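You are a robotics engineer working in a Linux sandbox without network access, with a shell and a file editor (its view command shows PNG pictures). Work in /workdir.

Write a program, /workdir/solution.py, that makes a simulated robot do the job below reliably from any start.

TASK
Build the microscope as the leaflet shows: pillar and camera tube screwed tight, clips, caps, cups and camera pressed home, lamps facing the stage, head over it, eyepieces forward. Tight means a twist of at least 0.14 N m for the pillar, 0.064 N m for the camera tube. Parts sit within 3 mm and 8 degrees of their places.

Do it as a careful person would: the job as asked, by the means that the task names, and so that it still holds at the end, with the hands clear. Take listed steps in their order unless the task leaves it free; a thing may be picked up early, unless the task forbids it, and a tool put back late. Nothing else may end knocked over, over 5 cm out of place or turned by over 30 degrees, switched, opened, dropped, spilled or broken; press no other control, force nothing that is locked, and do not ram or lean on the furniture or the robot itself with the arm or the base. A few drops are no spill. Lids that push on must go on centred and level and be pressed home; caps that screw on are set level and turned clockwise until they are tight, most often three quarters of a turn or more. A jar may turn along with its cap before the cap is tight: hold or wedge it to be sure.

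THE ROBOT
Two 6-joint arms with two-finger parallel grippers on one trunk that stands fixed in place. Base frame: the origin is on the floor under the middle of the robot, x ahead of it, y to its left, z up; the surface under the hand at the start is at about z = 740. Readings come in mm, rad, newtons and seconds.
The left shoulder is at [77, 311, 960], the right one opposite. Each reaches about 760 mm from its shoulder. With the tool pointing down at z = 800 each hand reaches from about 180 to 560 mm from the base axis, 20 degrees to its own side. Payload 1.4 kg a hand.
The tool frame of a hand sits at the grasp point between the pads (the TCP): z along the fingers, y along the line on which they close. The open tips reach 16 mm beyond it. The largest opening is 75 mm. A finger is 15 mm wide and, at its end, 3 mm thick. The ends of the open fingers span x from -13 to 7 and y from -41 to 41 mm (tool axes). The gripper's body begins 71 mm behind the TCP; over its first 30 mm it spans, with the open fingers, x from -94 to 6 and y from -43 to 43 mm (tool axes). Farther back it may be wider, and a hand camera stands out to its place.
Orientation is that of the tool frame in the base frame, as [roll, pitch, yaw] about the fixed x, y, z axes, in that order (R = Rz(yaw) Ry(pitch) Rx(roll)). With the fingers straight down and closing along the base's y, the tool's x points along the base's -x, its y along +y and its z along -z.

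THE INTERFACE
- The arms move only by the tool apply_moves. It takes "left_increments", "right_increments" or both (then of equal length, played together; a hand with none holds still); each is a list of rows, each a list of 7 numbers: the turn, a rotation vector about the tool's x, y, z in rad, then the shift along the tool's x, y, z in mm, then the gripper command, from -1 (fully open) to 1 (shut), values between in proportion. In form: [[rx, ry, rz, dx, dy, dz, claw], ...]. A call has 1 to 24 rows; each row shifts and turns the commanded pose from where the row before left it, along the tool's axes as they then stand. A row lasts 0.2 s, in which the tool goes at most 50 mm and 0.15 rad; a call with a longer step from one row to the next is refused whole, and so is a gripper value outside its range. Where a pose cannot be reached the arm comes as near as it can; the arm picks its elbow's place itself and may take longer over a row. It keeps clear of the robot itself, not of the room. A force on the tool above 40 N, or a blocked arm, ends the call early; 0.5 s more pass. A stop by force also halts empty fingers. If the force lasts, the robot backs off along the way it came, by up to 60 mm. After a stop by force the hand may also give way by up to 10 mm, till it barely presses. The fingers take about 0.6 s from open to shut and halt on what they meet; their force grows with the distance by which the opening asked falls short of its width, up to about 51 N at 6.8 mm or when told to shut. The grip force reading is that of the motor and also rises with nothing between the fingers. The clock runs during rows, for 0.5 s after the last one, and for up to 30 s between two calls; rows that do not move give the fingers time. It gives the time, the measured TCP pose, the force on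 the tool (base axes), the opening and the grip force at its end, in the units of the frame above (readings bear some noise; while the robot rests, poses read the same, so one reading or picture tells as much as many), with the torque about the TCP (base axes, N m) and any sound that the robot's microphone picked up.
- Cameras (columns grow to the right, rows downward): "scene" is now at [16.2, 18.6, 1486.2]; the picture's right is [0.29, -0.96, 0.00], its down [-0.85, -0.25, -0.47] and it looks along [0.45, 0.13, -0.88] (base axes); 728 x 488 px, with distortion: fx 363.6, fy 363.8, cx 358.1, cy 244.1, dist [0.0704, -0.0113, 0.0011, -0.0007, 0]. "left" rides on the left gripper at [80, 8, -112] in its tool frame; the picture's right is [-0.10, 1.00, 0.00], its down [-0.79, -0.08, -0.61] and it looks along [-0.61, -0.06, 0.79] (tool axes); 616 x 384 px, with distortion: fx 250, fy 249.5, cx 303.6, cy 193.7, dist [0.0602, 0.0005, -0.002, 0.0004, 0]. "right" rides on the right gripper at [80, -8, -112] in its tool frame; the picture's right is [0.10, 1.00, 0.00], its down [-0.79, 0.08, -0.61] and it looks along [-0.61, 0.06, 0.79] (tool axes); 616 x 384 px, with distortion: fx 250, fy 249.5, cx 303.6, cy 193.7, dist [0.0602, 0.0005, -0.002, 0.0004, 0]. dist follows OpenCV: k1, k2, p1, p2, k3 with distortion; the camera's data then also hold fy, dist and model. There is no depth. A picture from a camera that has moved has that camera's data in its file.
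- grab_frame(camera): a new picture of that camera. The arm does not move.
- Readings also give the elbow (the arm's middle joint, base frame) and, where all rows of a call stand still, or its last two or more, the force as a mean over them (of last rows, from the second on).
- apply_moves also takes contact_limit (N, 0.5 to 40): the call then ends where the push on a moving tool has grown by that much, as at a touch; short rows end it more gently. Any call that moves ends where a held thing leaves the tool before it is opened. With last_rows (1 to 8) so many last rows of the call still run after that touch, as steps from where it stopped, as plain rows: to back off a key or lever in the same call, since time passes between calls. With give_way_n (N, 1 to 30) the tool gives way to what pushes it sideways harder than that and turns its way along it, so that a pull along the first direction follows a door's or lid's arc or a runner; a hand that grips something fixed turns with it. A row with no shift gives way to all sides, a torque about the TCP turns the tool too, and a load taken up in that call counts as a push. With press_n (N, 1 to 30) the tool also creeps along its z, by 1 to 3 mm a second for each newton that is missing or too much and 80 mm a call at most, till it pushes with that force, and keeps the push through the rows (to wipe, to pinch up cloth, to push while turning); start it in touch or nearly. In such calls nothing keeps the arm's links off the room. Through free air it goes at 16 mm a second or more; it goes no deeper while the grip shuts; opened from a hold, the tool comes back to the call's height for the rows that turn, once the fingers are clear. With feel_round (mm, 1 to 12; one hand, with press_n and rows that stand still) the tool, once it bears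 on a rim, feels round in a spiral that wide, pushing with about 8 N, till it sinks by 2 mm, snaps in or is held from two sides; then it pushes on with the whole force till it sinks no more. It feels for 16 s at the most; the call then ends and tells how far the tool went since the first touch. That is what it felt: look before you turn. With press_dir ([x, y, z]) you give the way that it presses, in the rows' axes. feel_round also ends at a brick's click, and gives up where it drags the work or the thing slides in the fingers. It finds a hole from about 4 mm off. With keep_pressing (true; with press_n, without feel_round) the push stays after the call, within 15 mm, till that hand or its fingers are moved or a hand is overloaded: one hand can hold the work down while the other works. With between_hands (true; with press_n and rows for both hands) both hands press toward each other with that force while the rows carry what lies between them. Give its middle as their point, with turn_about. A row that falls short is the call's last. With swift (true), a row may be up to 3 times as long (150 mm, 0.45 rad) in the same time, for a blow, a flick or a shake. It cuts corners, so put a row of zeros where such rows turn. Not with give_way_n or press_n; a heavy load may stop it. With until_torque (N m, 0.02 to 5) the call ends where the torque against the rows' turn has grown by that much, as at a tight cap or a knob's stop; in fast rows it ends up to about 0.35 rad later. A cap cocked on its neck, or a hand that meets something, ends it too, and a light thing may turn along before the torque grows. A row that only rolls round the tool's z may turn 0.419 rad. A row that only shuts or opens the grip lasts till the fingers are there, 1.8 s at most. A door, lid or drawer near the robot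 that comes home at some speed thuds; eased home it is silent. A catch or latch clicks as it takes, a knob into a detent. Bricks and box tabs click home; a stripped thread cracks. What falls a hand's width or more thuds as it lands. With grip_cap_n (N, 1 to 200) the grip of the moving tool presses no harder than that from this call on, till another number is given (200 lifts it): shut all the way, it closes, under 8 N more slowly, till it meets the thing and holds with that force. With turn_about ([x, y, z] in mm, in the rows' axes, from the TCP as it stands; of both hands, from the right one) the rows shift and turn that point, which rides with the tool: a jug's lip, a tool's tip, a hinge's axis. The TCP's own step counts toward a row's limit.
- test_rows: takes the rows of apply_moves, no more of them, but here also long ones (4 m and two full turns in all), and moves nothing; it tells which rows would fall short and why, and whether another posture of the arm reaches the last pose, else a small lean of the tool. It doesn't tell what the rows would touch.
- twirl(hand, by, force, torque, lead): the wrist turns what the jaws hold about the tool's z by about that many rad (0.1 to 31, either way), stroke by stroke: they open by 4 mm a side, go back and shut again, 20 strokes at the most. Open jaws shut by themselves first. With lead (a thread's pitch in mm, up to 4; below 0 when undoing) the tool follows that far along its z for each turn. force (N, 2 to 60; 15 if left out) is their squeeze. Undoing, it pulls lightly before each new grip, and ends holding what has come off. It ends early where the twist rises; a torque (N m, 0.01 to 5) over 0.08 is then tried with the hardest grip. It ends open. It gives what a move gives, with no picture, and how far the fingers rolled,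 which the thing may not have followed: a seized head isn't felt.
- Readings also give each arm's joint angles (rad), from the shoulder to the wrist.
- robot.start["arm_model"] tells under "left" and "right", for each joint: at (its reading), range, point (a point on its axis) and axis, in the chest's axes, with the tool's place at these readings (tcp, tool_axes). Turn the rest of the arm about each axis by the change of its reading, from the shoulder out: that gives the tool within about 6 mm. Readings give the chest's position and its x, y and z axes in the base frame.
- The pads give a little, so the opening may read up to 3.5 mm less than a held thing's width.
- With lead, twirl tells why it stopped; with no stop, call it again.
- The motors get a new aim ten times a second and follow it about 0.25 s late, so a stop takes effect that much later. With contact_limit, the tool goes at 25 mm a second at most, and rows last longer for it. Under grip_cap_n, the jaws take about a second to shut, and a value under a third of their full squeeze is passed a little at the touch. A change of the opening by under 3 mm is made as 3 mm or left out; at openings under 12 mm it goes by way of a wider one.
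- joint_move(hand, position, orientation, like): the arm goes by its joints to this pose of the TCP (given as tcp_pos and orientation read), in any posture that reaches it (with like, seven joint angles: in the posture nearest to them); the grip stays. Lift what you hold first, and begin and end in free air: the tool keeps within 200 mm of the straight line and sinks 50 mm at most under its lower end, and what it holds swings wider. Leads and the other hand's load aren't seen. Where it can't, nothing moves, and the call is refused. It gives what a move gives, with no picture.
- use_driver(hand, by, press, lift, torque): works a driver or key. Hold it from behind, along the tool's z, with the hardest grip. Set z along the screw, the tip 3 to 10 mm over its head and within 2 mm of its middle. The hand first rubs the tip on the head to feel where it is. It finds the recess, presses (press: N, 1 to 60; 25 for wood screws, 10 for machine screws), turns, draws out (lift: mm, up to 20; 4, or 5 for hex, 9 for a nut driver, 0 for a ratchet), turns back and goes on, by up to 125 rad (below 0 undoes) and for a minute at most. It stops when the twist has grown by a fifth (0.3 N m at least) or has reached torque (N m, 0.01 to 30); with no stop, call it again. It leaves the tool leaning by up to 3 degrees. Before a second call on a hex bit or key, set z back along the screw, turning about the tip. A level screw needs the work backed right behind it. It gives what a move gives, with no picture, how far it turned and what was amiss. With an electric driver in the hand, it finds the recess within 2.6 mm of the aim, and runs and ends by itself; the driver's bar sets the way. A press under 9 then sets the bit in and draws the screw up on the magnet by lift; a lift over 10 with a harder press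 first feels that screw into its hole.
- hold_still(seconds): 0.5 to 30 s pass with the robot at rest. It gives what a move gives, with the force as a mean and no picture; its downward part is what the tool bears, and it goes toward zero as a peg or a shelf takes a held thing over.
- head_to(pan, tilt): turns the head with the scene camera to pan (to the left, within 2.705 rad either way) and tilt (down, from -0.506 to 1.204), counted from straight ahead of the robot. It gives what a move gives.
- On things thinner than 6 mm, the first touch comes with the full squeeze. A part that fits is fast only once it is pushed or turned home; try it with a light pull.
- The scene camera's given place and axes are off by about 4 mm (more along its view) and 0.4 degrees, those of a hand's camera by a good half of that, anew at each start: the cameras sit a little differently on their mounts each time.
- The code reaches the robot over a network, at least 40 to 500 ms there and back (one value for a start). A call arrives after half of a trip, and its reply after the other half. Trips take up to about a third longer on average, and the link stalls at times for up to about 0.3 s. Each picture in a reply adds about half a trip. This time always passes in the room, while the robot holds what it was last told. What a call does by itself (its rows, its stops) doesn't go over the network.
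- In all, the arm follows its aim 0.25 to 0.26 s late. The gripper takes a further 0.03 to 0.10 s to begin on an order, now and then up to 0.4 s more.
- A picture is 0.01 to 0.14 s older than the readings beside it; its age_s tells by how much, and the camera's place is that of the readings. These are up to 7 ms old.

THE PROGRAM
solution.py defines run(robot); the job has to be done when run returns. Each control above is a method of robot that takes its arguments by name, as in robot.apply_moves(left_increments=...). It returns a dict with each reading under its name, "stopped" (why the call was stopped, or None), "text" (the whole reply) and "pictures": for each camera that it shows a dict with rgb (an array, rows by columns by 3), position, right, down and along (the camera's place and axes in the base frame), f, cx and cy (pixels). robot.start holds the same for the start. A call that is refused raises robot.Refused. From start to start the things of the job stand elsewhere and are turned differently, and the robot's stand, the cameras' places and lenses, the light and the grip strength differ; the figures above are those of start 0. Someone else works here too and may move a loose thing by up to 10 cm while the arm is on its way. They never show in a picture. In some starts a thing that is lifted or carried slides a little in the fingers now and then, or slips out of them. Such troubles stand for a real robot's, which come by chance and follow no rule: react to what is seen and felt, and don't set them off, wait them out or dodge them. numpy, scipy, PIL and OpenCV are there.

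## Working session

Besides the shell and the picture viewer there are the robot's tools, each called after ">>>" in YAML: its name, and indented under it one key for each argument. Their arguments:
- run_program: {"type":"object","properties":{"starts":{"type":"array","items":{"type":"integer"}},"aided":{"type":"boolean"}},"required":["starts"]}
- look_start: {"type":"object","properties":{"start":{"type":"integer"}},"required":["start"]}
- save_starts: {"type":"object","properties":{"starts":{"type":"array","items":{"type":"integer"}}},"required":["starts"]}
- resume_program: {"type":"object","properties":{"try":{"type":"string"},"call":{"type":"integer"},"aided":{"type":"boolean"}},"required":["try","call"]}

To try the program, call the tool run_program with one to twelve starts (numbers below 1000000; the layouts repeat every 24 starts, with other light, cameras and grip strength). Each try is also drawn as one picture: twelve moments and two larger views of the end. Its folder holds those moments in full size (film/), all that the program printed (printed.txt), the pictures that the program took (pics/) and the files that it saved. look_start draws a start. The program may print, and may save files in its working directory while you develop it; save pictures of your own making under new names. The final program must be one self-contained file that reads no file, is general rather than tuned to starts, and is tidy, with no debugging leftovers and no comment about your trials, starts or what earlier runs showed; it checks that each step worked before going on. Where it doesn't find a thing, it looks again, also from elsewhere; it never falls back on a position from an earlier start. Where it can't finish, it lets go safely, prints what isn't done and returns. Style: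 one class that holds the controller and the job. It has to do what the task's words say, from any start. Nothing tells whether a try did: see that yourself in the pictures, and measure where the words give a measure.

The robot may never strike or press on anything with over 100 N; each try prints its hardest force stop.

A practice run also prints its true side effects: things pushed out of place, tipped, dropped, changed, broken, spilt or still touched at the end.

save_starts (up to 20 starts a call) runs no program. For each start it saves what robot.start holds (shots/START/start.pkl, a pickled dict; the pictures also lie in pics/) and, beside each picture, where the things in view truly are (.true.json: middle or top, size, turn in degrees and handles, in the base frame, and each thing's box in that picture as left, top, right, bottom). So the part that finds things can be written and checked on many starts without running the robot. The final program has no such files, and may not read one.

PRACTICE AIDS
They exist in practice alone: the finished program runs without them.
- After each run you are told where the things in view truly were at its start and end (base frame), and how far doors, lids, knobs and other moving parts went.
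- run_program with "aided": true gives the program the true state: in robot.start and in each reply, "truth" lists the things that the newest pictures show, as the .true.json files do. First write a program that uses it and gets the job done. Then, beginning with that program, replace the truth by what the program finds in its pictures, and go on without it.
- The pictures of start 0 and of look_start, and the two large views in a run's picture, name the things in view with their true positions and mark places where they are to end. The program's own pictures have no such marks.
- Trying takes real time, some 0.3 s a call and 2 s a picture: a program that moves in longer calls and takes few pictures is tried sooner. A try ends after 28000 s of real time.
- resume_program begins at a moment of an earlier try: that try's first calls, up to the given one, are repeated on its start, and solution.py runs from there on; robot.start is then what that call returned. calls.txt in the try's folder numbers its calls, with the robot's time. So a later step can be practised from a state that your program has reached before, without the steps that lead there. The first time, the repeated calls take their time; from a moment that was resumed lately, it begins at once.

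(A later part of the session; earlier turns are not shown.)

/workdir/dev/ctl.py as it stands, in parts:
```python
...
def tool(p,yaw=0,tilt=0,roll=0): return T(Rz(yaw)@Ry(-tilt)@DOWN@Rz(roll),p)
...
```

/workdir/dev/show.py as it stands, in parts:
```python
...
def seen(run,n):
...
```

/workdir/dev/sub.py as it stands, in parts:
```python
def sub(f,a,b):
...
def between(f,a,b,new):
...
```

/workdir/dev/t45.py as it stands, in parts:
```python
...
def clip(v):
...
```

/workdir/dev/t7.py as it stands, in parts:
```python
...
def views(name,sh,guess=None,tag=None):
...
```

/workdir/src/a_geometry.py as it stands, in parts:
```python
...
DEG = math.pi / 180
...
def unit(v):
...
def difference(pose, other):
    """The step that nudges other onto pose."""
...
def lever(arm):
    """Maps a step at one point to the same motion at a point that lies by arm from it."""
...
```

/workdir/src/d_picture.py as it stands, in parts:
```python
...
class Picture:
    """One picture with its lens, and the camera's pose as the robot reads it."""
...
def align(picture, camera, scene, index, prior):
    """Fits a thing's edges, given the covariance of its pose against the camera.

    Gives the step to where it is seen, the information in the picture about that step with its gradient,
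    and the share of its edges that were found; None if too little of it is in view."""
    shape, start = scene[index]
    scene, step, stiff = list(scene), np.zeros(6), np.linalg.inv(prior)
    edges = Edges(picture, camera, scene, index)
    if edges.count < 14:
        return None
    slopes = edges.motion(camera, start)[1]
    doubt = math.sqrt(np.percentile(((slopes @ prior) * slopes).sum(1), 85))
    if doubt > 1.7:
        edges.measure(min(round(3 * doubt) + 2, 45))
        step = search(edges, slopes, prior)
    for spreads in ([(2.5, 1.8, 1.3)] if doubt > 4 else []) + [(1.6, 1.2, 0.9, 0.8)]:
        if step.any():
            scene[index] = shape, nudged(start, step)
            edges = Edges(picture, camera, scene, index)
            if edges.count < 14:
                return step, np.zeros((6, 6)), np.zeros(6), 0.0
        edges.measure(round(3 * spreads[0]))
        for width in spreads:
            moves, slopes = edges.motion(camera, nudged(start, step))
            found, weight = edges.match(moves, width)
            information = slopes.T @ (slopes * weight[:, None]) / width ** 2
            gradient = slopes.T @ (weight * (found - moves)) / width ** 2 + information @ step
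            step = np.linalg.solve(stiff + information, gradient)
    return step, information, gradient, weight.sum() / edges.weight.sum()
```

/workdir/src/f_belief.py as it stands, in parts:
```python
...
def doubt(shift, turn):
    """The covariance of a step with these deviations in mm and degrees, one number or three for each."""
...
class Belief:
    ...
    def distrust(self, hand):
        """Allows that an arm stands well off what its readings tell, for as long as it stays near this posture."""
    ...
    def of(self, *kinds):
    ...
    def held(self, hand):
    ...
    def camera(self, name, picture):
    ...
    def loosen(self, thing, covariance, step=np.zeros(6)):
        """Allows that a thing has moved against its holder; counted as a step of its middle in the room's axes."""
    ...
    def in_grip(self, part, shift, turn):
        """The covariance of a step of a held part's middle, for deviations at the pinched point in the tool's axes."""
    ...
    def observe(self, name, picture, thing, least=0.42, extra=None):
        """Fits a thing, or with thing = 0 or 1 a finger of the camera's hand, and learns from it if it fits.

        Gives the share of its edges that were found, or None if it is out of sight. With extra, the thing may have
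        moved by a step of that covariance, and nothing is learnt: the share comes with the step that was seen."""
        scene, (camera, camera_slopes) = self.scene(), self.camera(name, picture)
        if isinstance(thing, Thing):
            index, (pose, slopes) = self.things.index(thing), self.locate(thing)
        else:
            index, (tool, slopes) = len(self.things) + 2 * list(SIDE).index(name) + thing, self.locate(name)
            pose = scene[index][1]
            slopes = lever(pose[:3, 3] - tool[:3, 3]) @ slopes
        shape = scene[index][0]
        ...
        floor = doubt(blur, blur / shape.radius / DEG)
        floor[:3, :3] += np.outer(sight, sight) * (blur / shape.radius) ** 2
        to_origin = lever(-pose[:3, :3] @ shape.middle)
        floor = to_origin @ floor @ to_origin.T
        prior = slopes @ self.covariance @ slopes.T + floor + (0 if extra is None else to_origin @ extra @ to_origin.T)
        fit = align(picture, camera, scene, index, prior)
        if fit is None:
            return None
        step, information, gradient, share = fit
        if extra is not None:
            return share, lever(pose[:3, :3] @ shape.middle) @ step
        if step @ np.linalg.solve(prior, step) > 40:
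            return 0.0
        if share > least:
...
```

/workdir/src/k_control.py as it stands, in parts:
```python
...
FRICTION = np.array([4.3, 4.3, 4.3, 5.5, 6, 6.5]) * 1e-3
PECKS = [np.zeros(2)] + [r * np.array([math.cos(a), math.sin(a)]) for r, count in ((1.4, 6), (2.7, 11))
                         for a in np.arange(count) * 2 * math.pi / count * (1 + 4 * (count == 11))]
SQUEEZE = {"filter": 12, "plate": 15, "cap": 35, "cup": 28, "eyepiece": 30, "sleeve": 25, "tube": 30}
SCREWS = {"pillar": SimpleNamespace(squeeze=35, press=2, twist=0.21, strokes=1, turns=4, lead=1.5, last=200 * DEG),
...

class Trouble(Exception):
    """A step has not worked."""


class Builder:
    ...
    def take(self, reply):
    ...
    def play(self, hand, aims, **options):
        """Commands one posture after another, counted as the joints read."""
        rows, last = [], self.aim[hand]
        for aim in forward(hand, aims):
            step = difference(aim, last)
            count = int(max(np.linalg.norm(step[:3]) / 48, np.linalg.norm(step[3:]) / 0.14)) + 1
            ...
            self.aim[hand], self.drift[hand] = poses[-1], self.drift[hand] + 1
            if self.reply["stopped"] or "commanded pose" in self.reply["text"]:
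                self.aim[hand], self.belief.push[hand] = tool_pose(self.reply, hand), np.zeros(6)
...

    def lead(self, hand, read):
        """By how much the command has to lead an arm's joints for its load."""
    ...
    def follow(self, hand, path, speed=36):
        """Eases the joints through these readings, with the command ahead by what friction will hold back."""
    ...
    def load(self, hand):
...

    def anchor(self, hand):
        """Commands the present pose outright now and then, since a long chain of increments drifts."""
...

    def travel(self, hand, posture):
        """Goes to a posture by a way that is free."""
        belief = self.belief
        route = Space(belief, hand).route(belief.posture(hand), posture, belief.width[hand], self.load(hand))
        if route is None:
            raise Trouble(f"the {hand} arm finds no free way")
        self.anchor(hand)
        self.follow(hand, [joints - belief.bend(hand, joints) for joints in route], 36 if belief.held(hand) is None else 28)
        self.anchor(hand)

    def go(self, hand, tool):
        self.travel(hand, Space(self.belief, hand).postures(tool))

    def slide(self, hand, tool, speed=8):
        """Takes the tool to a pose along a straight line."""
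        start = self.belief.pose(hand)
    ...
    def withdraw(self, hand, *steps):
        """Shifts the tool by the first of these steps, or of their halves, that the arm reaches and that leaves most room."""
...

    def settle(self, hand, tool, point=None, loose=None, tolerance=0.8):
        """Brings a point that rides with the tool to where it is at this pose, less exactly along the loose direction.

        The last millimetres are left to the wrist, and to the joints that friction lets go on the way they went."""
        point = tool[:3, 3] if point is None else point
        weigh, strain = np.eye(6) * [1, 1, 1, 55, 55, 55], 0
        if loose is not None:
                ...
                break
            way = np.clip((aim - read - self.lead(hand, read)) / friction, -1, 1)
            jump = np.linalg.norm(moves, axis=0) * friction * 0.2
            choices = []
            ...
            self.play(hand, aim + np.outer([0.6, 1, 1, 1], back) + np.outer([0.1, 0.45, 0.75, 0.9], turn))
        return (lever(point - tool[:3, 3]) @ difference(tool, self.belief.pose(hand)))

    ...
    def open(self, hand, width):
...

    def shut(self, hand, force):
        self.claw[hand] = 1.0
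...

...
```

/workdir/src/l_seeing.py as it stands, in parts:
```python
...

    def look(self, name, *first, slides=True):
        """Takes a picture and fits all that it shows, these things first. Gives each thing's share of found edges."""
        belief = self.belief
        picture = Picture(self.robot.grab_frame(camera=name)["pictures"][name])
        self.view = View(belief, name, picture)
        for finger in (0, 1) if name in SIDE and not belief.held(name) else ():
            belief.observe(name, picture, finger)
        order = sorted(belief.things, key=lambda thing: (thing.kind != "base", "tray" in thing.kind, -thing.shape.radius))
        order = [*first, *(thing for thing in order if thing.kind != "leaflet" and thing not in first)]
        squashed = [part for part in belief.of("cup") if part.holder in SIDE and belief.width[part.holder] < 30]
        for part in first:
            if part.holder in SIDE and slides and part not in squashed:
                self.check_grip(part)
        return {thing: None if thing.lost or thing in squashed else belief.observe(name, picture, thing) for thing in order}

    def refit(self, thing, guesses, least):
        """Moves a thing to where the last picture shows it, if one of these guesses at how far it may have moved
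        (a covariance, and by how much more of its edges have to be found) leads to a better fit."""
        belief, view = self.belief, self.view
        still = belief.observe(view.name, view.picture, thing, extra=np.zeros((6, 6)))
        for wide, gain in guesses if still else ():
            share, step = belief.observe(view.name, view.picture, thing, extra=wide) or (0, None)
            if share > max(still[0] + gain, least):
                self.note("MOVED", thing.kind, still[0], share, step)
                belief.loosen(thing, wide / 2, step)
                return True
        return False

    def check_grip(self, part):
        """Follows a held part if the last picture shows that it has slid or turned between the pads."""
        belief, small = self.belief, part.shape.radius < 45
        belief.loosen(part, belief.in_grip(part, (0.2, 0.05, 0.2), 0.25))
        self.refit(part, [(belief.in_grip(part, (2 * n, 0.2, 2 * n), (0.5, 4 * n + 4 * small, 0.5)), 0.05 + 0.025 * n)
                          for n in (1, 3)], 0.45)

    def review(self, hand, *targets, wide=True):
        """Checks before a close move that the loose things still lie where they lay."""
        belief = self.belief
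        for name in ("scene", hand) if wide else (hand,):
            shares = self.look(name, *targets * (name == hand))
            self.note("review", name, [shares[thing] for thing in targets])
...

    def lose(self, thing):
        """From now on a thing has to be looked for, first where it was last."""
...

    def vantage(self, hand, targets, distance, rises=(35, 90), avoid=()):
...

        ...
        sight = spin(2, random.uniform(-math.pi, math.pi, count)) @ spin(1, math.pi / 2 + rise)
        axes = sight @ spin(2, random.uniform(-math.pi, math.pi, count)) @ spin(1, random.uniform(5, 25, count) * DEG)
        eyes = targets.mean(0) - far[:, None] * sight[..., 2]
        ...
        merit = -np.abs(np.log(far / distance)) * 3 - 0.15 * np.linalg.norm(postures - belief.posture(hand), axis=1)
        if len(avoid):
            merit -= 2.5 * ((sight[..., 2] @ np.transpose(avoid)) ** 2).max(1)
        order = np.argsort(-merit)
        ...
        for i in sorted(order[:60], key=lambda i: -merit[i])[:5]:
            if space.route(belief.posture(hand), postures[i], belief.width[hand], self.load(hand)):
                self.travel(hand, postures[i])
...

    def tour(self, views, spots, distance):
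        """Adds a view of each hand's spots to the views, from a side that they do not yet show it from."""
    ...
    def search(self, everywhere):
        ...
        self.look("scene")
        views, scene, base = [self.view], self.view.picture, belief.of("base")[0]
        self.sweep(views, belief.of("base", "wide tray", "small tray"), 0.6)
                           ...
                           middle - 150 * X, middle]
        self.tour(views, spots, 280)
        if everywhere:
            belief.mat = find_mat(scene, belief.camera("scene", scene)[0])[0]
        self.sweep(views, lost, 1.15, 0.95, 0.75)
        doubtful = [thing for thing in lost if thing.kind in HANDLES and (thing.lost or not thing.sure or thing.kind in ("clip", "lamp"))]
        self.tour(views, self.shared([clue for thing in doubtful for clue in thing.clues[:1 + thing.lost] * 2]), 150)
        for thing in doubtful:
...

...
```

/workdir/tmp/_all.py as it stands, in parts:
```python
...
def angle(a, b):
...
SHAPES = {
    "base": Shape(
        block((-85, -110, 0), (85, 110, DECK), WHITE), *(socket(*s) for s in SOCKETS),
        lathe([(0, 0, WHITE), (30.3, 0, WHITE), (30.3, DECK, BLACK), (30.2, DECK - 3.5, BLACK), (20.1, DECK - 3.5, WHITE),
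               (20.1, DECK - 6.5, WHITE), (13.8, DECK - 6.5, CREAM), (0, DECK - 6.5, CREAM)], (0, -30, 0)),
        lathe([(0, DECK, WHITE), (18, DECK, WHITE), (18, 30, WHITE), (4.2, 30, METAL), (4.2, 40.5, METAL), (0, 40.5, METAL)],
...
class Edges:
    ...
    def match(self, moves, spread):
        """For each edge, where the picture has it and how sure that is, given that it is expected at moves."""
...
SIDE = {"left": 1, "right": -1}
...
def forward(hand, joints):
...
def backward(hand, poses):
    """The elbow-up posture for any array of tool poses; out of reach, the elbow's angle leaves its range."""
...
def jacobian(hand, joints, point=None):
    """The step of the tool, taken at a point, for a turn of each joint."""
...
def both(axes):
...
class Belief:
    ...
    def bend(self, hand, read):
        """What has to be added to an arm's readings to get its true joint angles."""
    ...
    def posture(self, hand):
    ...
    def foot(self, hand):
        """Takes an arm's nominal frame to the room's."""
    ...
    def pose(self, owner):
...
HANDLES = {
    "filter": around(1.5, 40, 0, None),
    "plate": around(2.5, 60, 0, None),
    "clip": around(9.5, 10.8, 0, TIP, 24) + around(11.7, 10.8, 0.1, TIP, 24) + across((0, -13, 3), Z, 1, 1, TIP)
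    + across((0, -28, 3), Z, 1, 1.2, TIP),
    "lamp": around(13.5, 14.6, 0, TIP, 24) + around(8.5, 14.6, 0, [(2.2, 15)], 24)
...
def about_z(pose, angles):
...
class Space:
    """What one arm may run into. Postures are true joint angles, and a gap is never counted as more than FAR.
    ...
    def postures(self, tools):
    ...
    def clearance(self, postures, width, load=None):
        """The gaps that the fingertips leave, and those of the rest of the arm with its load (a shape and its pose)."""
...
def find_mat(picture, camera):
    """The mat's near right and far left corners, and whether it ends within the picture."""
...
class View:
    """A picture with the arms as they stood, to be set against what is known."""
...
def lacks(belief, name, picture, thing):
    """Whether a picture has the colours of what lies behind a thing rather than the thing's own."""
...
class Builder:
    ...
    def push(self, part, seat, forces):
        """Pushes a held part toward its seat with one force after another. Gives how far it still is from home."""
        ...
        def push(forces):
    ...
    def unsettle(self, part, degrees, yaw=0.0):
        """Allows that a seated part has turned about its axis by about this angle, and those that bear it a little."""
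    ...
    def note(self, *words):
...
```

```bash
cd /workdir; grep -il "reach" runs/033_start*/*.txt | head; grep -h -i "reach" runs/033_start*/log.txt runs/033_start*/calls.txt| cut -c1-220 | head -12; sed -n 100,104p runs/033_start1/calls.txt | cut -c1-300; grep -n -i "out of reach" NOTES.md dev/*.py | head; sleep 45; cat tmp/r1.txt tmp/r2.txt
```

```text
runs/033_start0/log.txt
runs/033_start16/log.txt
runs/033_start18/log.txt
runs/033_start6/log.txt
runs/033_start6/printed.txt
runs/033_start8/log.txt
507 TROUBLE the left arm cannot reach
514 TROUBLE the left arm cannot reach
517 TROUBLE in recovery the left arm cannot reach
523 TROUBLE no hand reaches the clip and its seat
524 TROUBLE in recovery the left arm cannot reach
524 TROUBLE in recovery the left arm cannot reach
524 TROUBLE in recovery the left arm cannot reach
524 TROUBLE no hand reaches the clip and its seat
524 TROUBLE in recovery the left arm cannot reach
524 TROUBLE in recovery the left arm cannot reach
524 TROUBLE in recovery the left arm cannot reach
524 TROUBLE in recovery the left arm cannot reach
100 269.1 s apply_moves
101 270.5 s apply_moves
102 271.9 s apply_moves
103 273.4 s apply_moves
104 273.5 s grab_frame
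0 (455,130) 35s: clip [413 396] 10 L22>23,L30>60 y-75 | clip [223 581] 12 L31>60 y165
1 (473,37) 17s: 
12 (478,106) 28s: clip [340 319] 9 L30>30,R30>60 y-15 | lamp [691 243] 15 L44>42,R53>38 y90 | cup [ 753 -239] 11 R53>53,R37>62
13 (602,167) 13s: clip [485 352] 10 L2>2,L30>60 y90 | clip [479 578] 13 L40>40,L30>60 y120 | y30 inf | y-30 1.7 | y60 inf | y-60 1.3 | cup [ 473 -293] inf  near []
14 (507,49) 16s: clip [676 174] 14 L43>43,R30>60 y-15 | lamp [408 220] 10 L50>75 y150
```

```bash
cd /workdir/dev; cat ../tmp/r1.txt ../tmp/r2.txt; python - <<'EOF'
from sub import *
f='src/k_control.py'
sub(f,'''PECKS = [np.zeros(2)] + [r * np.array([math.cos(a), math.sin(a)]) for r, count in ((1.4, 6), (2.7, 11))
                         for a in np.arange(count) * 2 * math.pi / count * (1 + 4 * (count == 11))]
''','')
sub(f,'''class Trouble(Exception):''','''def likeliest(misses, catch):
    """Where best to aim for a seat's mouth, counted from where it is seen, when a part has met its rim at these spots."""
    spots = np.mgrid[-4:4.1:0.25, -4:4.1:0.25].reshape(2, -1).T * catch
    likely = (1 + ((spots / catch) ** 2).sum(1) / 6) ** -3
    for miss in misses:
        likely *= 1 - 0.85 * np.exp(-(np.linalg.norm(spots - miss, axis=1) / catch) ** 4)
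    return spots[(np.exp(-cdist(spots, spots, "sqeuclidean") / (1 + catch ** 2)) @ likely).argmax()]


class Trouble(Exception):''')
sub(f,'''        for aim in forward(hand, aims):
''','''        for aim in forward(hand, np.clip(aims, np.maximum(JOINT_LOW, [-9, -9, 0.28, -9, -9, -9]) + 0.01, JOINT_HIGH - 0.01)):
''')
sub(f,'''or "commanded pose" in self.reply["text"]:''','''or "commanded pose" in self.reply["text"] or "out of reach" in self.reply["text"]:''')
between(f,'''        belief = self.belief
        route = Space(belief, hand).route(''','''    def go(self''','''        belief = self.belief
        for last in (False, True):
            route = Space(belief, hand).route(belief.posture(hand), posture, belief.width[hand], self.load(hand))
            if route is None and (last or min(Space(belief, hand).clearance(belief.posture(hand), belief.width[hand], self.load(hand))) > 20):
                raise Trouble(f"the {hand} arm finds no free way")
            if route is not None:
                break
            self.back_off(hand, 60)
        self.anchor(hand)
        self.follow(hand, [joints - belief.bend(hand, joints) for joints in route], 18 if self.heavy(hand) else 28 if self.load(hand) else 36)
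        self.anchor(hand)

''')
EOF
cat sub.py; grep -n "def travel" -A22 ../src/k_control.py
```

```text
0 (455,130) 35s: clip [413 396] 10 L22>23,L30>60 y-75 | clip [223 581] 12 L31>60 y165
1 (473,37) 17s: 
2 (468,-19) 21s: clip [286 -45] 9 R8>8,R30>60 y-30 | clip [447 113] 10 L29>30,R30>60 y-45
3 (458,44) 19s: clip [230  34] 10 L45>45 y165 | lamp [405 543] 10 L53>65 y165
4 (664,7) 12s: clip [365 267] 11 L38>38,L30>60 y-30 | clip [457 203] 9 L14>23,L30>60 y-30 | lamp [515 348] 12 L47>68 y135 | lamp [478 440] 11 L46>46,R30>60 y-60 | arm [660 328] 16 L45>45,L15>15,R60>60 y-45
5 (600,158) 16s: clip [333 409] 9 L2>2,L30>60 y-30 | clip [592 520] 14 L36>35,L30>60 y-45
6 (535,40) 18s: aside head 7.7 | clip [ 744 -333] inf  UPON ['head'] near ['head']
7 (492,-14) 11s: head [ 627 -223] 10 R60>70 y90
8 (535,135) 31s: aside sleeve 2.7 | clip [479 507] inf  near ['sleeve'] | clip ?
9 (467,85) 28s: clip [657 478] 14 L44>45,R30>60 | lamp [561 229] 12 L39>38,R53>38 y-135
10 (524,17) 15s: clip [495 234] 11 L38>38,R30>60 y75 | clip [649 395] 10 L38>38,R30>60 y-30 | lamp [483 179] 10 L23>23,R53>38 y90
12 (478,106) 28s: clip [340 319] 9 L30>30,R30>60 y-15 | lamp [691 243] 15 L44>42,R53>38 y90 | cup [ 753 -239] 11 R53>53,R37>62
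13 (602,167) 13s: clip [485 352] 10 L2>2,L30>60 y90 | clip [479 578] 13 L40>40,L30>60 y120 | y30 inf | y-30 1.7 | y60 inf | y-60 1.3 | cup [ 473 -293] inf  near []
14 (507,49) 16s: clip [676 174] 14 L43>43,R30>60 y-15 | lamp [408 220] 10 L50>75 y150
15 (519,138) 18s: lamp [405 599] 10 L41>75 y-165
16 (541,63) 40s: clip [433 334] 10 L39>38,R30>60 y-15 | aside lamp 11.7 | clip [433 493] inf  near ['lamp'] | aside sleeve 2.7 | now 9.2 | lamp [630 539] 9 L51>37 y-45 | head [ 742 -160] 14 R54>59,L19>75
17 (509,153) 15s: aside sleeve 2.7 | now 14.3 | clip [624 606] 14 L52>38 y180 | lamp [324 615] 10 L46>46,L18>82 | lamp ?
18 (548,132) 16s: clip [307 279] 11 L6>5,R30>60 y-30 | clip [446 441] 11 L15>5,L30>60 y-45 | cup [ 769 -217] 13 R54>53,L37>58
19 (443,131) 16s: clip [543 569] 10 L50>50,R30>60 | lamp [577 132] 10 L32>75 y165 | head [660 -70] 11 R61>90 y120
20 (459,-6) 28s: clip [433 316] 9 L3>2,L30>60 y-75 | clip [331 159] 10 L21>23,L30>60 y-75 | lamp [647 290] 12 L38>38,R45>45 y90
21 (505,39) 15s: clip [248 260] 11 L5>5,R45>45 y15
22 (487,69) 14s: clip [697 383] 10 L47>47,R30>60 | clip [329 515] 10 L37>38,R30>60 | lamp [489 217] 10 L10>86 y165 | head [ 724 -247] 9 R75>75 y75
def sub(f,a,b):
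    f='/workdir/'+f; s=open(f).read(); assert s.count(a)==1,(f,a,s.count(a)); open(f,'w').write(s.replace(a,b))
def between(f,a,b,new):
    f='/workdir/'+f; s=open(f).read(); i=s.index(a); j=s.index(b,i) if b else len(s); open(f,'w').write(s[:i]+new+s[j:])
115:    def travel(self, hand, posture):
116-        """Goes to a posture by a way that is free."""
117-        belief = self.belief
118-        for last in (False, True):
119-            route = Space(belief, hand).route(belief.posture(hand), posture, belief.width[hand], self.load(hand))
120-            if route is None and (last or min(Space(belief, hand).clearance(belief.posture(hand), belief.width[hand], self.load(hand))) > 20):
121-                raise Trouble(f"the {hand} arm finds no free way")
122-            if route is not None:
123-                break
124-            self.back_off(hand, 60)
125-        self.anchor(hand)
126-        self.follow(hand, [joints - belief.bend(hand, joints) for joints in route], 18 if self.heavy(hand) else 28 if self.load(hand) else 36)
127-        self.anchor(hand)
128-
129-    def go(self, hand, tool):
130-        self.travel(hand, Space(self.belief, hand).postures(tool))
131-
132-    def slide(self, hand, tool, speed=8):
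133-        """Takes the tool to a pose along a straight line."""
134-        start = self.belief.pose(hand)
135-        step = difference(tool, start)
136-        shares = np.linspace(0, 1, 2 + int(np.linalg.norm(step[:3]) / 15))[1:]
137-        path = np.array([self.reading(hand, nudged(start, share * step)) for share in shares])
```

```bash
cd /workdir/dev; python - <<'EOF'
from sub import *
f='src/k_control.py'
between(f,'''    def anchor(self, hand):''','''    def go(self''','''    def heavy(self, hand):
        return self.belief.load(hand)[:1] > (0.35,)

    def room(self, hand, width=None):
        """The least gap that an arm leaves as it stands, with its fingers as they are or at this opening."""
        belief = self.belief
        return min(Space(belief, hand).clearance(belief.posture(hand), belief.width[hand] if width is None else width, self.load(hand)))

    def route(self, hand, posture):
        belief = self.belief
        return Space(belief, hand).route(belief.posture(hand), posture, belief.width[hand], self.load(hand))

    def anchor(self, hand):
        """Commands the present pose outright now and then, since a long chain of increments drifts."""
        aim = self.aim[hand]
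        if self.drift[hand] > 12 and self.room(hand) > 8:
            with contextlib.suppress(self.robot.Refused):
                self.take(self.robot.joint_move(hand=hand, position=aim[:3, 3].tolist(), like=list(self.reply[hand + "_joint angles"]),
                                                orientation=Rotation.from_matrix(aim[:3, :3]).as_euler("xyz").tolist()))
                self.drift[hand] = 0

    def travel(self, hand, posture):
        """Goes to a posture by a way that is free."""
        route = self.route(hand, posture)
        if route is None and self.room(hand) < 20:
            self.back_off(hand, 50)
            route = self.route(hand, posture)
        if route is None:
            raise Trouble(f"the {hand} arm finds no free way")
        self.anchor(hand)
        speed = 18 if self.heavy(hand) else 28 if self.load(hand) else 36
        self.follow(hand, [joints - self.belief.bend(hand, joints) for joints in route], speed)
        self.anchor(hand)

''')
sub(f,'''    def settle(self, hand''','''    def back_off(self, hand, far):
        back = -self.belief.pose(hand)[:3, 2]
        self.withdraw(hand, far * back, far * unit(Z + back), far * Z)

    def relax(self, hand):
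        """Takes back all of an arm's push."""
        read = self.belief.read[hand]
        self.belief.push[hand] = np.zeros(6)
        self.play(hand, np.linspace(backward(hand, self.aim[hand]), read + self.lead(hand, read), 4)[1:])

    def settle(self, hand''')
between(f,'''        point = tool[:3, 3] if point is None else point
        weigh, strain''','''            way = np.clip((aim - read''','''        point, weigh = tool[:3, 3] if point is None else point, np.eye(6) * [1, 1, 1, 55, 55, 55]
        if loose is not None:
            weigh[:3, :3] -= 0.8 * np.outer(loose, loose)
        for _ in range(9 if loose is None else 14):
            read, friction = self.belief.read[hand], self.friction(hand, self.belief.read[hand])
            steps = both(self.belief.foot(hand)) @ lever(point - tool[:3, 3]) @ jacobian(hand, self.belief.posture(hand))
            moves, miss = weigh @ steps, weigh @ lever(point - tool[:3, 3]) @ difference(tool, self.belief.pose(hand))
            if np.linalg.norm(miss[:3]) < tolerance and np.linalg.norm(miss[3:]) < 1.1 * tolerance:
                break
            aim = backward(hand, self.aim[hand])
            lag = aim - read - self.lead(hand, read)
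            if np.linalg.norm(steps[:3] @ (lag - np.clip(lag, -1.3 * friction, 1.3 * friction))) > 12 + 5 * self.heavy(hand):
                self.note("STRAINED", lag * 1e3 / DEG)
                self.relax(hand)
                break
            miss *= min(1, 9 / np.linalg.norm(miss[:3]))
''')
sub(f,'''            way = np.clip((aim - read - self.lead(hand, read)) / friction, -1, 1)
            jump''','''            way = np.clip(lag / friction, -1, 1)
            jump''')
sub(f,'''    def shut(self''','''    def narrow(self, hand, width):
        """Closes empty fingers as far as this opening, once they have nothing between them."""
        if width < self.belief.width[hand]:
            for _ in range(3):
                if min(self.room(hand, opening) for opening in np.linspace(width, self.belief.width[hand], 6)) < 4:
                    self.back_off(hand, 35)
            self.open(hand, width)

    def shut(self''')
sub(f,'''        return (lever(point - tool[:3, 3]) @ difference(tool, self.belief.pose(hand)))''','''        return lever(point - tool[:3, 3]) @ difference(tool, self.belief.pose(hand))''')
sub(f,'''"STRAINED", lag * 1e3 / DEG''','''"STRAINED", (lag * 1e3).round().tolist()''')
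EOF
grep -n "def settle" -A36 ../src/k_control.py | head -50; cat ../src/a_geometry.py | sed -n 1,103p | grep -n "def \|import" 
```

```text
173:    def settle(self, hand, tool, point=None, loose=None, tolerance=0.8):
174-        """Brings a point that rides with the tool to where it is at this pose, less exactly along the loose direction.
175-
176-        The last millimetres are left to the wrist, and to the joints that friction lets go on the way they went."""
177-        point, weigh = tool[:3, 3] if point is None else point, np.eye(6) * [1, 1, 1, 55, 55, 55]
178-        if loose is not None:
179-            weigh[:3, :3] -= 0.8 * np.outer(loose, loose)
180-        for _ in range(9 if loose is None else 14):
181-            read, friction = self.belief.read[hand], self.friction(hand, self.belief.read[hand])
182-            steps = both(self.belief.foot(hand)) @ lever(point - tool[:3, 3]) @ jacobian(hand, self.belief.posture(hand))
183-            moves, miss = weigh @ steps, weigh @ lever(point - tool[:3, 3]) @ difference(tool, self.belief.pose(hand))
184-            if np.linalg.norm(miss[:3]) < tolerance and np.linalg.norm(miss[3:]) < 1.1 * tolerance:
185-                break
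186-            aim = backward(hand, self.aim[hand])
187-            lag = aim - read - self.lead(hand, read)
188-            if np.linalg.norm(steps[:3] @ (lag - np.clip(lag, -1.3 * friction, 1.3 * friction))) > 12 + 5 * self.heavy(hand):
189-                self.note("STRAINED", (lag * 1e3).round().tolist())
190-                self.relax(hand)
191-                break
192-            miss *= min(1, 9 / np.linalg.norm(miss[:3]))
193-            way = np.clip(lag / friction, -1, 1)
194-            jump = np.linalg.norm(moves, axis=0) * friction * 0.2
195-            choices = []
196-            for free in (np.array([*arm, 1, 1, 1], bool) for arm in np.ndindex(2, 2, 2)):
197-                turn = np.zeros(6)
198-                turn[free] = np.linalg.lstsq(moves[:, free], miss, rcond=None)[0]
199-                risk = (jump * free * np.where(turn * way > 0, 0.7, 1.5))
200-                choices.append((np.sum((moves @ turn - miss) ** 2) + risk @ risk, turn))
201-            turn = min(choices, key=lambda choice: choice[0])[1]
202-            turn *= np.abs(turn) * np.linalg.norm(moves, axis=0) > 0.25
203-            back = friction * (np.sign(turn) * np.maximum(0.6 - way * np.sign(turn), 0) - 0.8 * way * (turn == 0))
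204-            self.play(hand, aim + np.outer([0.6, 1, 1, 1], back) + np.outer([0.1, 0.45, 0.75, 0.9], turn))
205-        return lever(point - tool[:3, 3]) @ difference(tool, self.belief.pose(hand))
206-
207-    def fall(self, hand, point):
208-        """The step of a point that rides with the tool when the shoulder alone lowers it by a radian."""
209-        return self.belief.foot(hand)[:3, :3] @ jacobian(hand, self.belief.posture(hand), apply(inverse(self.belief.foot(hand)), point))[:3, 1]
1:import contextlib
2:import functools
3:import math
4:from types import SimpleNamespace
6:import cv2
7:import numpy as np
8:from scipy.ndimage import map_coordinates
9:from scipy.sparse.csgraph import dijkstra
10:from scipy.spatial import ConvexHull
11:from scipy.spatial.distance import cdist
12:from scipy.spatial.transform import Rotation
20:def unit(v):
25:def cross(a, b):
30:def rot(vector):
34:def rotvec(matrix):
43:def frame(place=(0, 0, 0), axes=None):
51:def inverse(pose):
55:def apply(pose, points):
59:def shifted(pose, by):
63:def turned(pose, vector, about):
68:def nudged(pose, step):
73:def difference(pose, other):
78:def lever(arm):
85:def swing(a, b):
91:def angle(a, b):
95:def square(axes):
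100:def wrap(a):
```

```bash
cd /workdir/dev; cat > t48.py <<'EOF'
import re,glob,numpy as np
out={}
for run in sorted(glob.glob('/workdir/runs/033_start*')):
    J={}
    for l in open(run+'/joints.txt'):
        m=re.match(r'(\d+) (\w) lag \[(.*?)\] fr \[(.*?)\]',l); J[int(m[1])]=(np.array(m[3].split(),float),np.array(m[4].split(),float))
    kind=None
    for l in open(run+'/log.txt'):
        w=l.split()
        if w[1:2]==['plan']: kind=w[2]
        if w[1:2]==['poised'] and int(w[0]) in J:
            lag,fr=J[int(w[0])]; e=(lag-np.clip(lag,-1.3*fr,1.3*fr))*1e-3
            v=np.hypot(e[0]*450+e[4]*170, e[1:4]@[450,330,150])
            out.setdefault(kind,[]).append(v)
for k,v in out.items(): print(k,len(v),np.percentile(v,[50,75,90,97,100]).round(1))
EOF
python t48.py
```

```text
filter 11 [0.  0.  0.  0.2 0.3]
plate 12 [0.  0.2 1.2 1.9 2.2]
clip 112 [  1.    4.1  12.9  64.2 153.7]
lamp 109 [ 0.4  1.2  9.6 11.1 20.5]
pillar 37 [0.7 1.7 2.1 2.6 4. ]
sleeve 10 [2.4 4.1 4.8 5.7 6. ]
arm 12 [5.3 5.9 6.1 7.9 8.8]
cap 14 [0.  0.5 0.9 1.4 1.6]
head 31 [ 9.6 11.9 13.1 16.2 25.7]
tube 3 [0.8 0.8 0.9 0.9 0.9]
camera 2 [0.1 0.2 0.2 0.3 0.3]
eyepiece 12 [0.3 0.9 1.6 1.7 1.7]
cup 6 [0.  0.  0.2 0.3 0.3]
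```

```bash
cd /workdir/dev; python - <<'EOF'
from sub import *
f='src/l_seeing.py'
between(f,'''    def look(self''','''    def lose(self''','''    def look(self, name, *first, slides=True):
        """Takes a picture and fits all that it shows: the base, these things, the rest. Gives each thing's share of found edges."""
        belief, shares = self.belief, {}
        picture = Picture(self.robot.grab_frame(camera=name)["pictures"][name])
        self.view, held = View(belief, name, picture), belief.held(name)
        for finger in (0, 1) if name in SIDE and not held else ():
            belief.observe(name, picture, finger)
        squashed = [part for part in belief.of("cup") if part.holder in SIDE and belief.width[part.holder] < 30]
        if held in first and slides and held not in squashed:
            self.check_grip(held)
        rest = sorted(belief.things, key=lambda thing: ("tray" in thing.kind, -thing.shape.radius))
        for thing in dict.fromkeys([*belief.of("base"), *first, *rest]):
            unseen = thing.kind == "leaflet" or thing in squashed or belief.pose(thing)[2, 3] < 0
            shares[thing] = None if unseen else self.fit(thing)
            if shares[thing] is not None and shares[thing] < 0.4 and self.recapture(thing, shares[thing]):
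                shares[thing] = self.fit(thing)
        return shares

    def fit(self, thing, extra=None):
        return self.belief.observe(self.view.name, self.view.picture, thing, extra=extra)

    def recapture(self, thing, share):
        """Looks further afield for one of the big things when the last picture does not show it where it was."""
        belief, view, before = self.belief, self.view, thing.pose
        if thing.seat and thing.kind in ("arm", "head"):
            return self.retrace(thing, np.arange(-8, 9) * 9 * DEG)
        if thing.kind in HANDLES:
            return False
        found = self.refit(thing, [(doubt((n, n, 0), (0, 0, 0.4 * n)) + doubt(2, 0.5), 0.2 + n / 300) for n in (10, 35)], 0.55)
        moved = np.linalg.norm(thing.pose[:3, 3] - before[:3, 3]) > 20
        if thing.kind == "base" and view.name in SIDE:
            belief.distrust(view.name)
            self.look("scene")
            self.view = view
        elif thing.kind == "base" and not found and share < 0.25:
            self.lose(thing)
        if thing.kind == "base" and (moved or thing.lost):
            raise Trouble("the base has been moved")
        return found or thing.kind == "base"

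    def refit(self, thing, guesses, least):
        """Moves a thing to where the last picture shows it, if one of these guesses at how far it may have moved
        (a covariance, and by how much more of its edges have to be found) leads to a better fit."""
        still = self.fit(thing, np.zeros((6, 6)))
        for wide, gain in guesses if still else ():
            share, count, step = self.fit(thing, wide) or (0, 0, None)
            if share > max(still[0] + gain, least) and count > 0.3 * thing.shape.radius:
                self.note("MOVED", thing.kind, still[0], share, count, step)
                self.belief.loosen(thing, wide / 2, step)
                return True
        return False

    def retrace(self, part, yaws):
        """Turns a seated part by the one of these angles at which the last picture shows it, with what it bears,
        clearly better than as it is. Tells whether there is such an angle."""
        pose, merits = part.pose, []
        for yaw in (0, *yaws):
            part.pose = about_z(pose, yaw)
            fits = [self.fit(thing, doubt(1 + 0.05 * part.shape.radius * (thing is not part), (0.3, 0.3, 4)))
                    for thing in self.belief.things if part in (thing, thing.holder)]
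            found = sum(fit[1] for fit in fits if fit)
            merits.append(found / (sum(fit[1] / max(fit[0], 0.01) for fit in fits if fit) + 0.2 * part.shape.radius))
            if merits[0] > 0.6:
                break
        part.pose, best = pose, np.argmax(merits)
        self.note("retrace", part.kind, merits[0], merits[best], (0, *yaws)[best] / DEG)
        if merits[best] > max(merits[0] + 0.15, 0.5):
            self.unsettle(part, 5, yaws[best - 1])
        elif merits[0] > 0.5:
            self.unsettle(part, 4)
        return merits[best] > 0.5

    def check_grip(self, part):
        """Follows a held part if the last picture shows that it has slid or turned between the pads."""
        belief, small = self.belief, part.shape.radius < 45
        belief.loosen(part, belief.in_grip(part, (0.2, 0.05, 0.2), 0.25))
        self.refit(part, [(belief.in_grip(part, (2 * n, 0.2, 2 * n), (0.5, 4 * n + 4 * small, 0.5)), 0.075 + 0.025 * n)
                          for n in (1, 3)], 0.55)

    def review(self, hand, *targets, wide=True):
        """Checks before a close move that the loose things still lie where they lay."""
        belief = self.belief
        for name in ("scene", hand) if wide else (hand,):
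            shares = self.look(name, *targets * (name == hand))
            self.note("review", name, [shares[thing] for thing in targets])
            for thing, share in shares.items():
                close = name == hand and thing in targets
                if thing.holder is not None or thing.kind == "base" or share is None or share > (0.5 if close else 0.35):
                    continue
                if close and self.refit(thing, [(doubt((6, 6, 0.5), (2, 2, 12)), 0.2), (doubt(6, 12), 0.25)], 0.55):
                    self.fit(thing)
                elif (close and share < 0.27 and len(belief.failed) < 3) or lacks(belief, name, self.view.picture, thing):
                    self.lose(thing)
                    if not belief.held(hand) or thing.shape.radius > 45:
                        raise Trouble(f"the {thing.kind} has been moved")
        return shares[targets[0]]

''')
sub(f,'''random.uniform(5, 25, count) * DEG)''','''random.uniform(9, 27, count) * DEG)''')
sub(f,'''        if len(avoid):
            merit''','''        merit -= 2 * np.maximum(1.1 - postures[:, 2], 0)
        if len(avoid):
            merit''')
sub(f,'''            if space.route(belief.posture(hand), postures[i], belief.width[hand], self.load(hand)):''','''            if self.route(hand, postures[i]):''')
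sub(f,'''        self.tour(views, spots, 280)
        if everywhere:
            belief.mat = find_mat(scene, belief.camera("scene", scene)[0])[0]
''','''        self.tour(views, spots, 280)
        self.look("scene")
        views[0] = self.view
        if everywhere:
            belief.mat = find_mat(self.view.picture, belief.camera("scene", self.view.picture)[0])[0]
''')
sub(f,'''        views, scene, base = [self.view], self.view.picture, belief.of("base")[0]''','''        views, base = [self.view], belief.of("base")[0]''')
sub('src/d_picture.py','''    and the share of its edges that were found; None if too little of it is in view."""''','''    and the share and the number of its edges that were found; None if too little of it is in view."""''')
sub('src/d_picture.py','''np.zeros(6), 0.0
''','''np.zeros(6), 0.0, 0.0
''')
sub('src/d_picture.py','''weight.sum() / edges.weight.sum()
''','''weight.sum() / edges.weight.sum(), weight.sum()
''')
sub('src/f_belief.py','''        step, information, gradient, share = fit
        if extra is not None:
            return share, lever''','''        step, information, gradient, share, count = fit
        if extra is not None:
            return share, count, lever''')
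sub('src/f_belief.py','''the share comes with the step that was seen."""''','''the share comes with their number and the step."""''')
EOF
grep -n "align(\|extra=" *.py ../src/*.py | grep -v "^t[0-9]" | cut -c1-160; python - <<'EOF'
from lib import *
print({k:round(s.radius) for k,s in SHAPES.items()})
EOF
cat show.py | head -40
```

```text
../src/d_picture.py:160:def align(picture, camera, scene, index, prior):
../src/f_belief.py:210:    def observe(self, name, picture, thing, least=0.42, extra=None):
../src/f_belief.py:231:        fit = align(picture, camera, scene, index, prior)
../src/l_seeing.py:21:    def fit(self, thing, extra=None):
../src/l_seeing.py:22:        return self.belief.observe(self.view.name, self.view.picture, thing, extra=extra)
../src/m_job.py:338:            shares.append((belief.observe(hand, picture, bearer, extra=doubt(1.5, (0.3, 0.3, 4))) or (0,))[0])
{'base': 141, 'filter': 21, 'plate': 31, 'clip': 25, 'lamp': 42, 'pillar': 81, 'sleeve': 39, 'arm': 85, 'cap': 16, 'head': 80, 'tube': 26, 'camera': 31, 'eyepiece': 27, 'cup': 19, 'wide tray': 167, 'small tray': 124, 'leaflet': 269}
"show.py RUN call[:kind] ... -> tmp/m.png (crops round the kind, or whole)"
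import sys,os,glob,pickle,importlib.util
from lib import *
import lib; sys.modules['prog']=lib
def undump(f):
    u=pickle.Unpickler(open(f,'rb')); u.persistent_load=lambda k:SHAPES[k]; return u.load()
def seen(run,n):
    name,rgb,K,D,read,B=undump(f'{run}/seen/{n}.pkl'); p=Picture(dict(rgb=rgb,f=K[0,0],fy=K[1,1],cx=K[0,2],cy=K[1,2],dist=D,position=read[:3,3],right=read[:3,0],down=read[:3,1],along=read[:3,2])); return name,p,B
def rundir(a): return sorted(glob.glob('/workdir/runs/*'))[-1] if a=='-' else glob.glob('/workdir/runs/*'+a)[-1]
if __name__=='__main__':
    run=rundir(sys.argv[1]); ims=[]; S=int(os.environ.get('S',330))
    for a in sys.argv[2:]:
        n,_,k=a.partition(':'); name,p,B=seen(run,n); C=B.camera(name,p)[0]; sc=B.scene(); raw=k.endswith('!'); k=k.rstrip('!'); z=1
        if '*' in k: k,z=k.split('*'); z=float(z)
        if k:
            ts=[t for t in B.things if t.kind==k]; c=apply(B.pose(name),np.zeros(3)) if name in SIDE else C[:3,3]; t=min(ts,key=lambda t:np.linalg.norm(B.pose(t)[:3,3]-c))
            m=apply(inverse(C)@B.pose(t),t.shape.middle); u=p.project(m); r=z*(t.shape.radius+14)*p.lens[0,0]/m[2]; box=(u[0]-r,u[1]-r,u[0]+r,u[1]+r)
            im=overlay(p,C,sc,[] if raw else range(len(B.things)),zoom=S/2/r,box=box,flip=name!='scene')
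        else: im=overlay(p,C,sc,[] if raw else range(len(B.things)),zoom=1,flip=name!='scene')
        cv2.putText(im,n,(3,14),0,0.5,(0,255,255),1); ims.append(im)
    mont(ims,'/workdir/tmp/m.png',min(len(ims),int(os.environ.get('C',4))))
```

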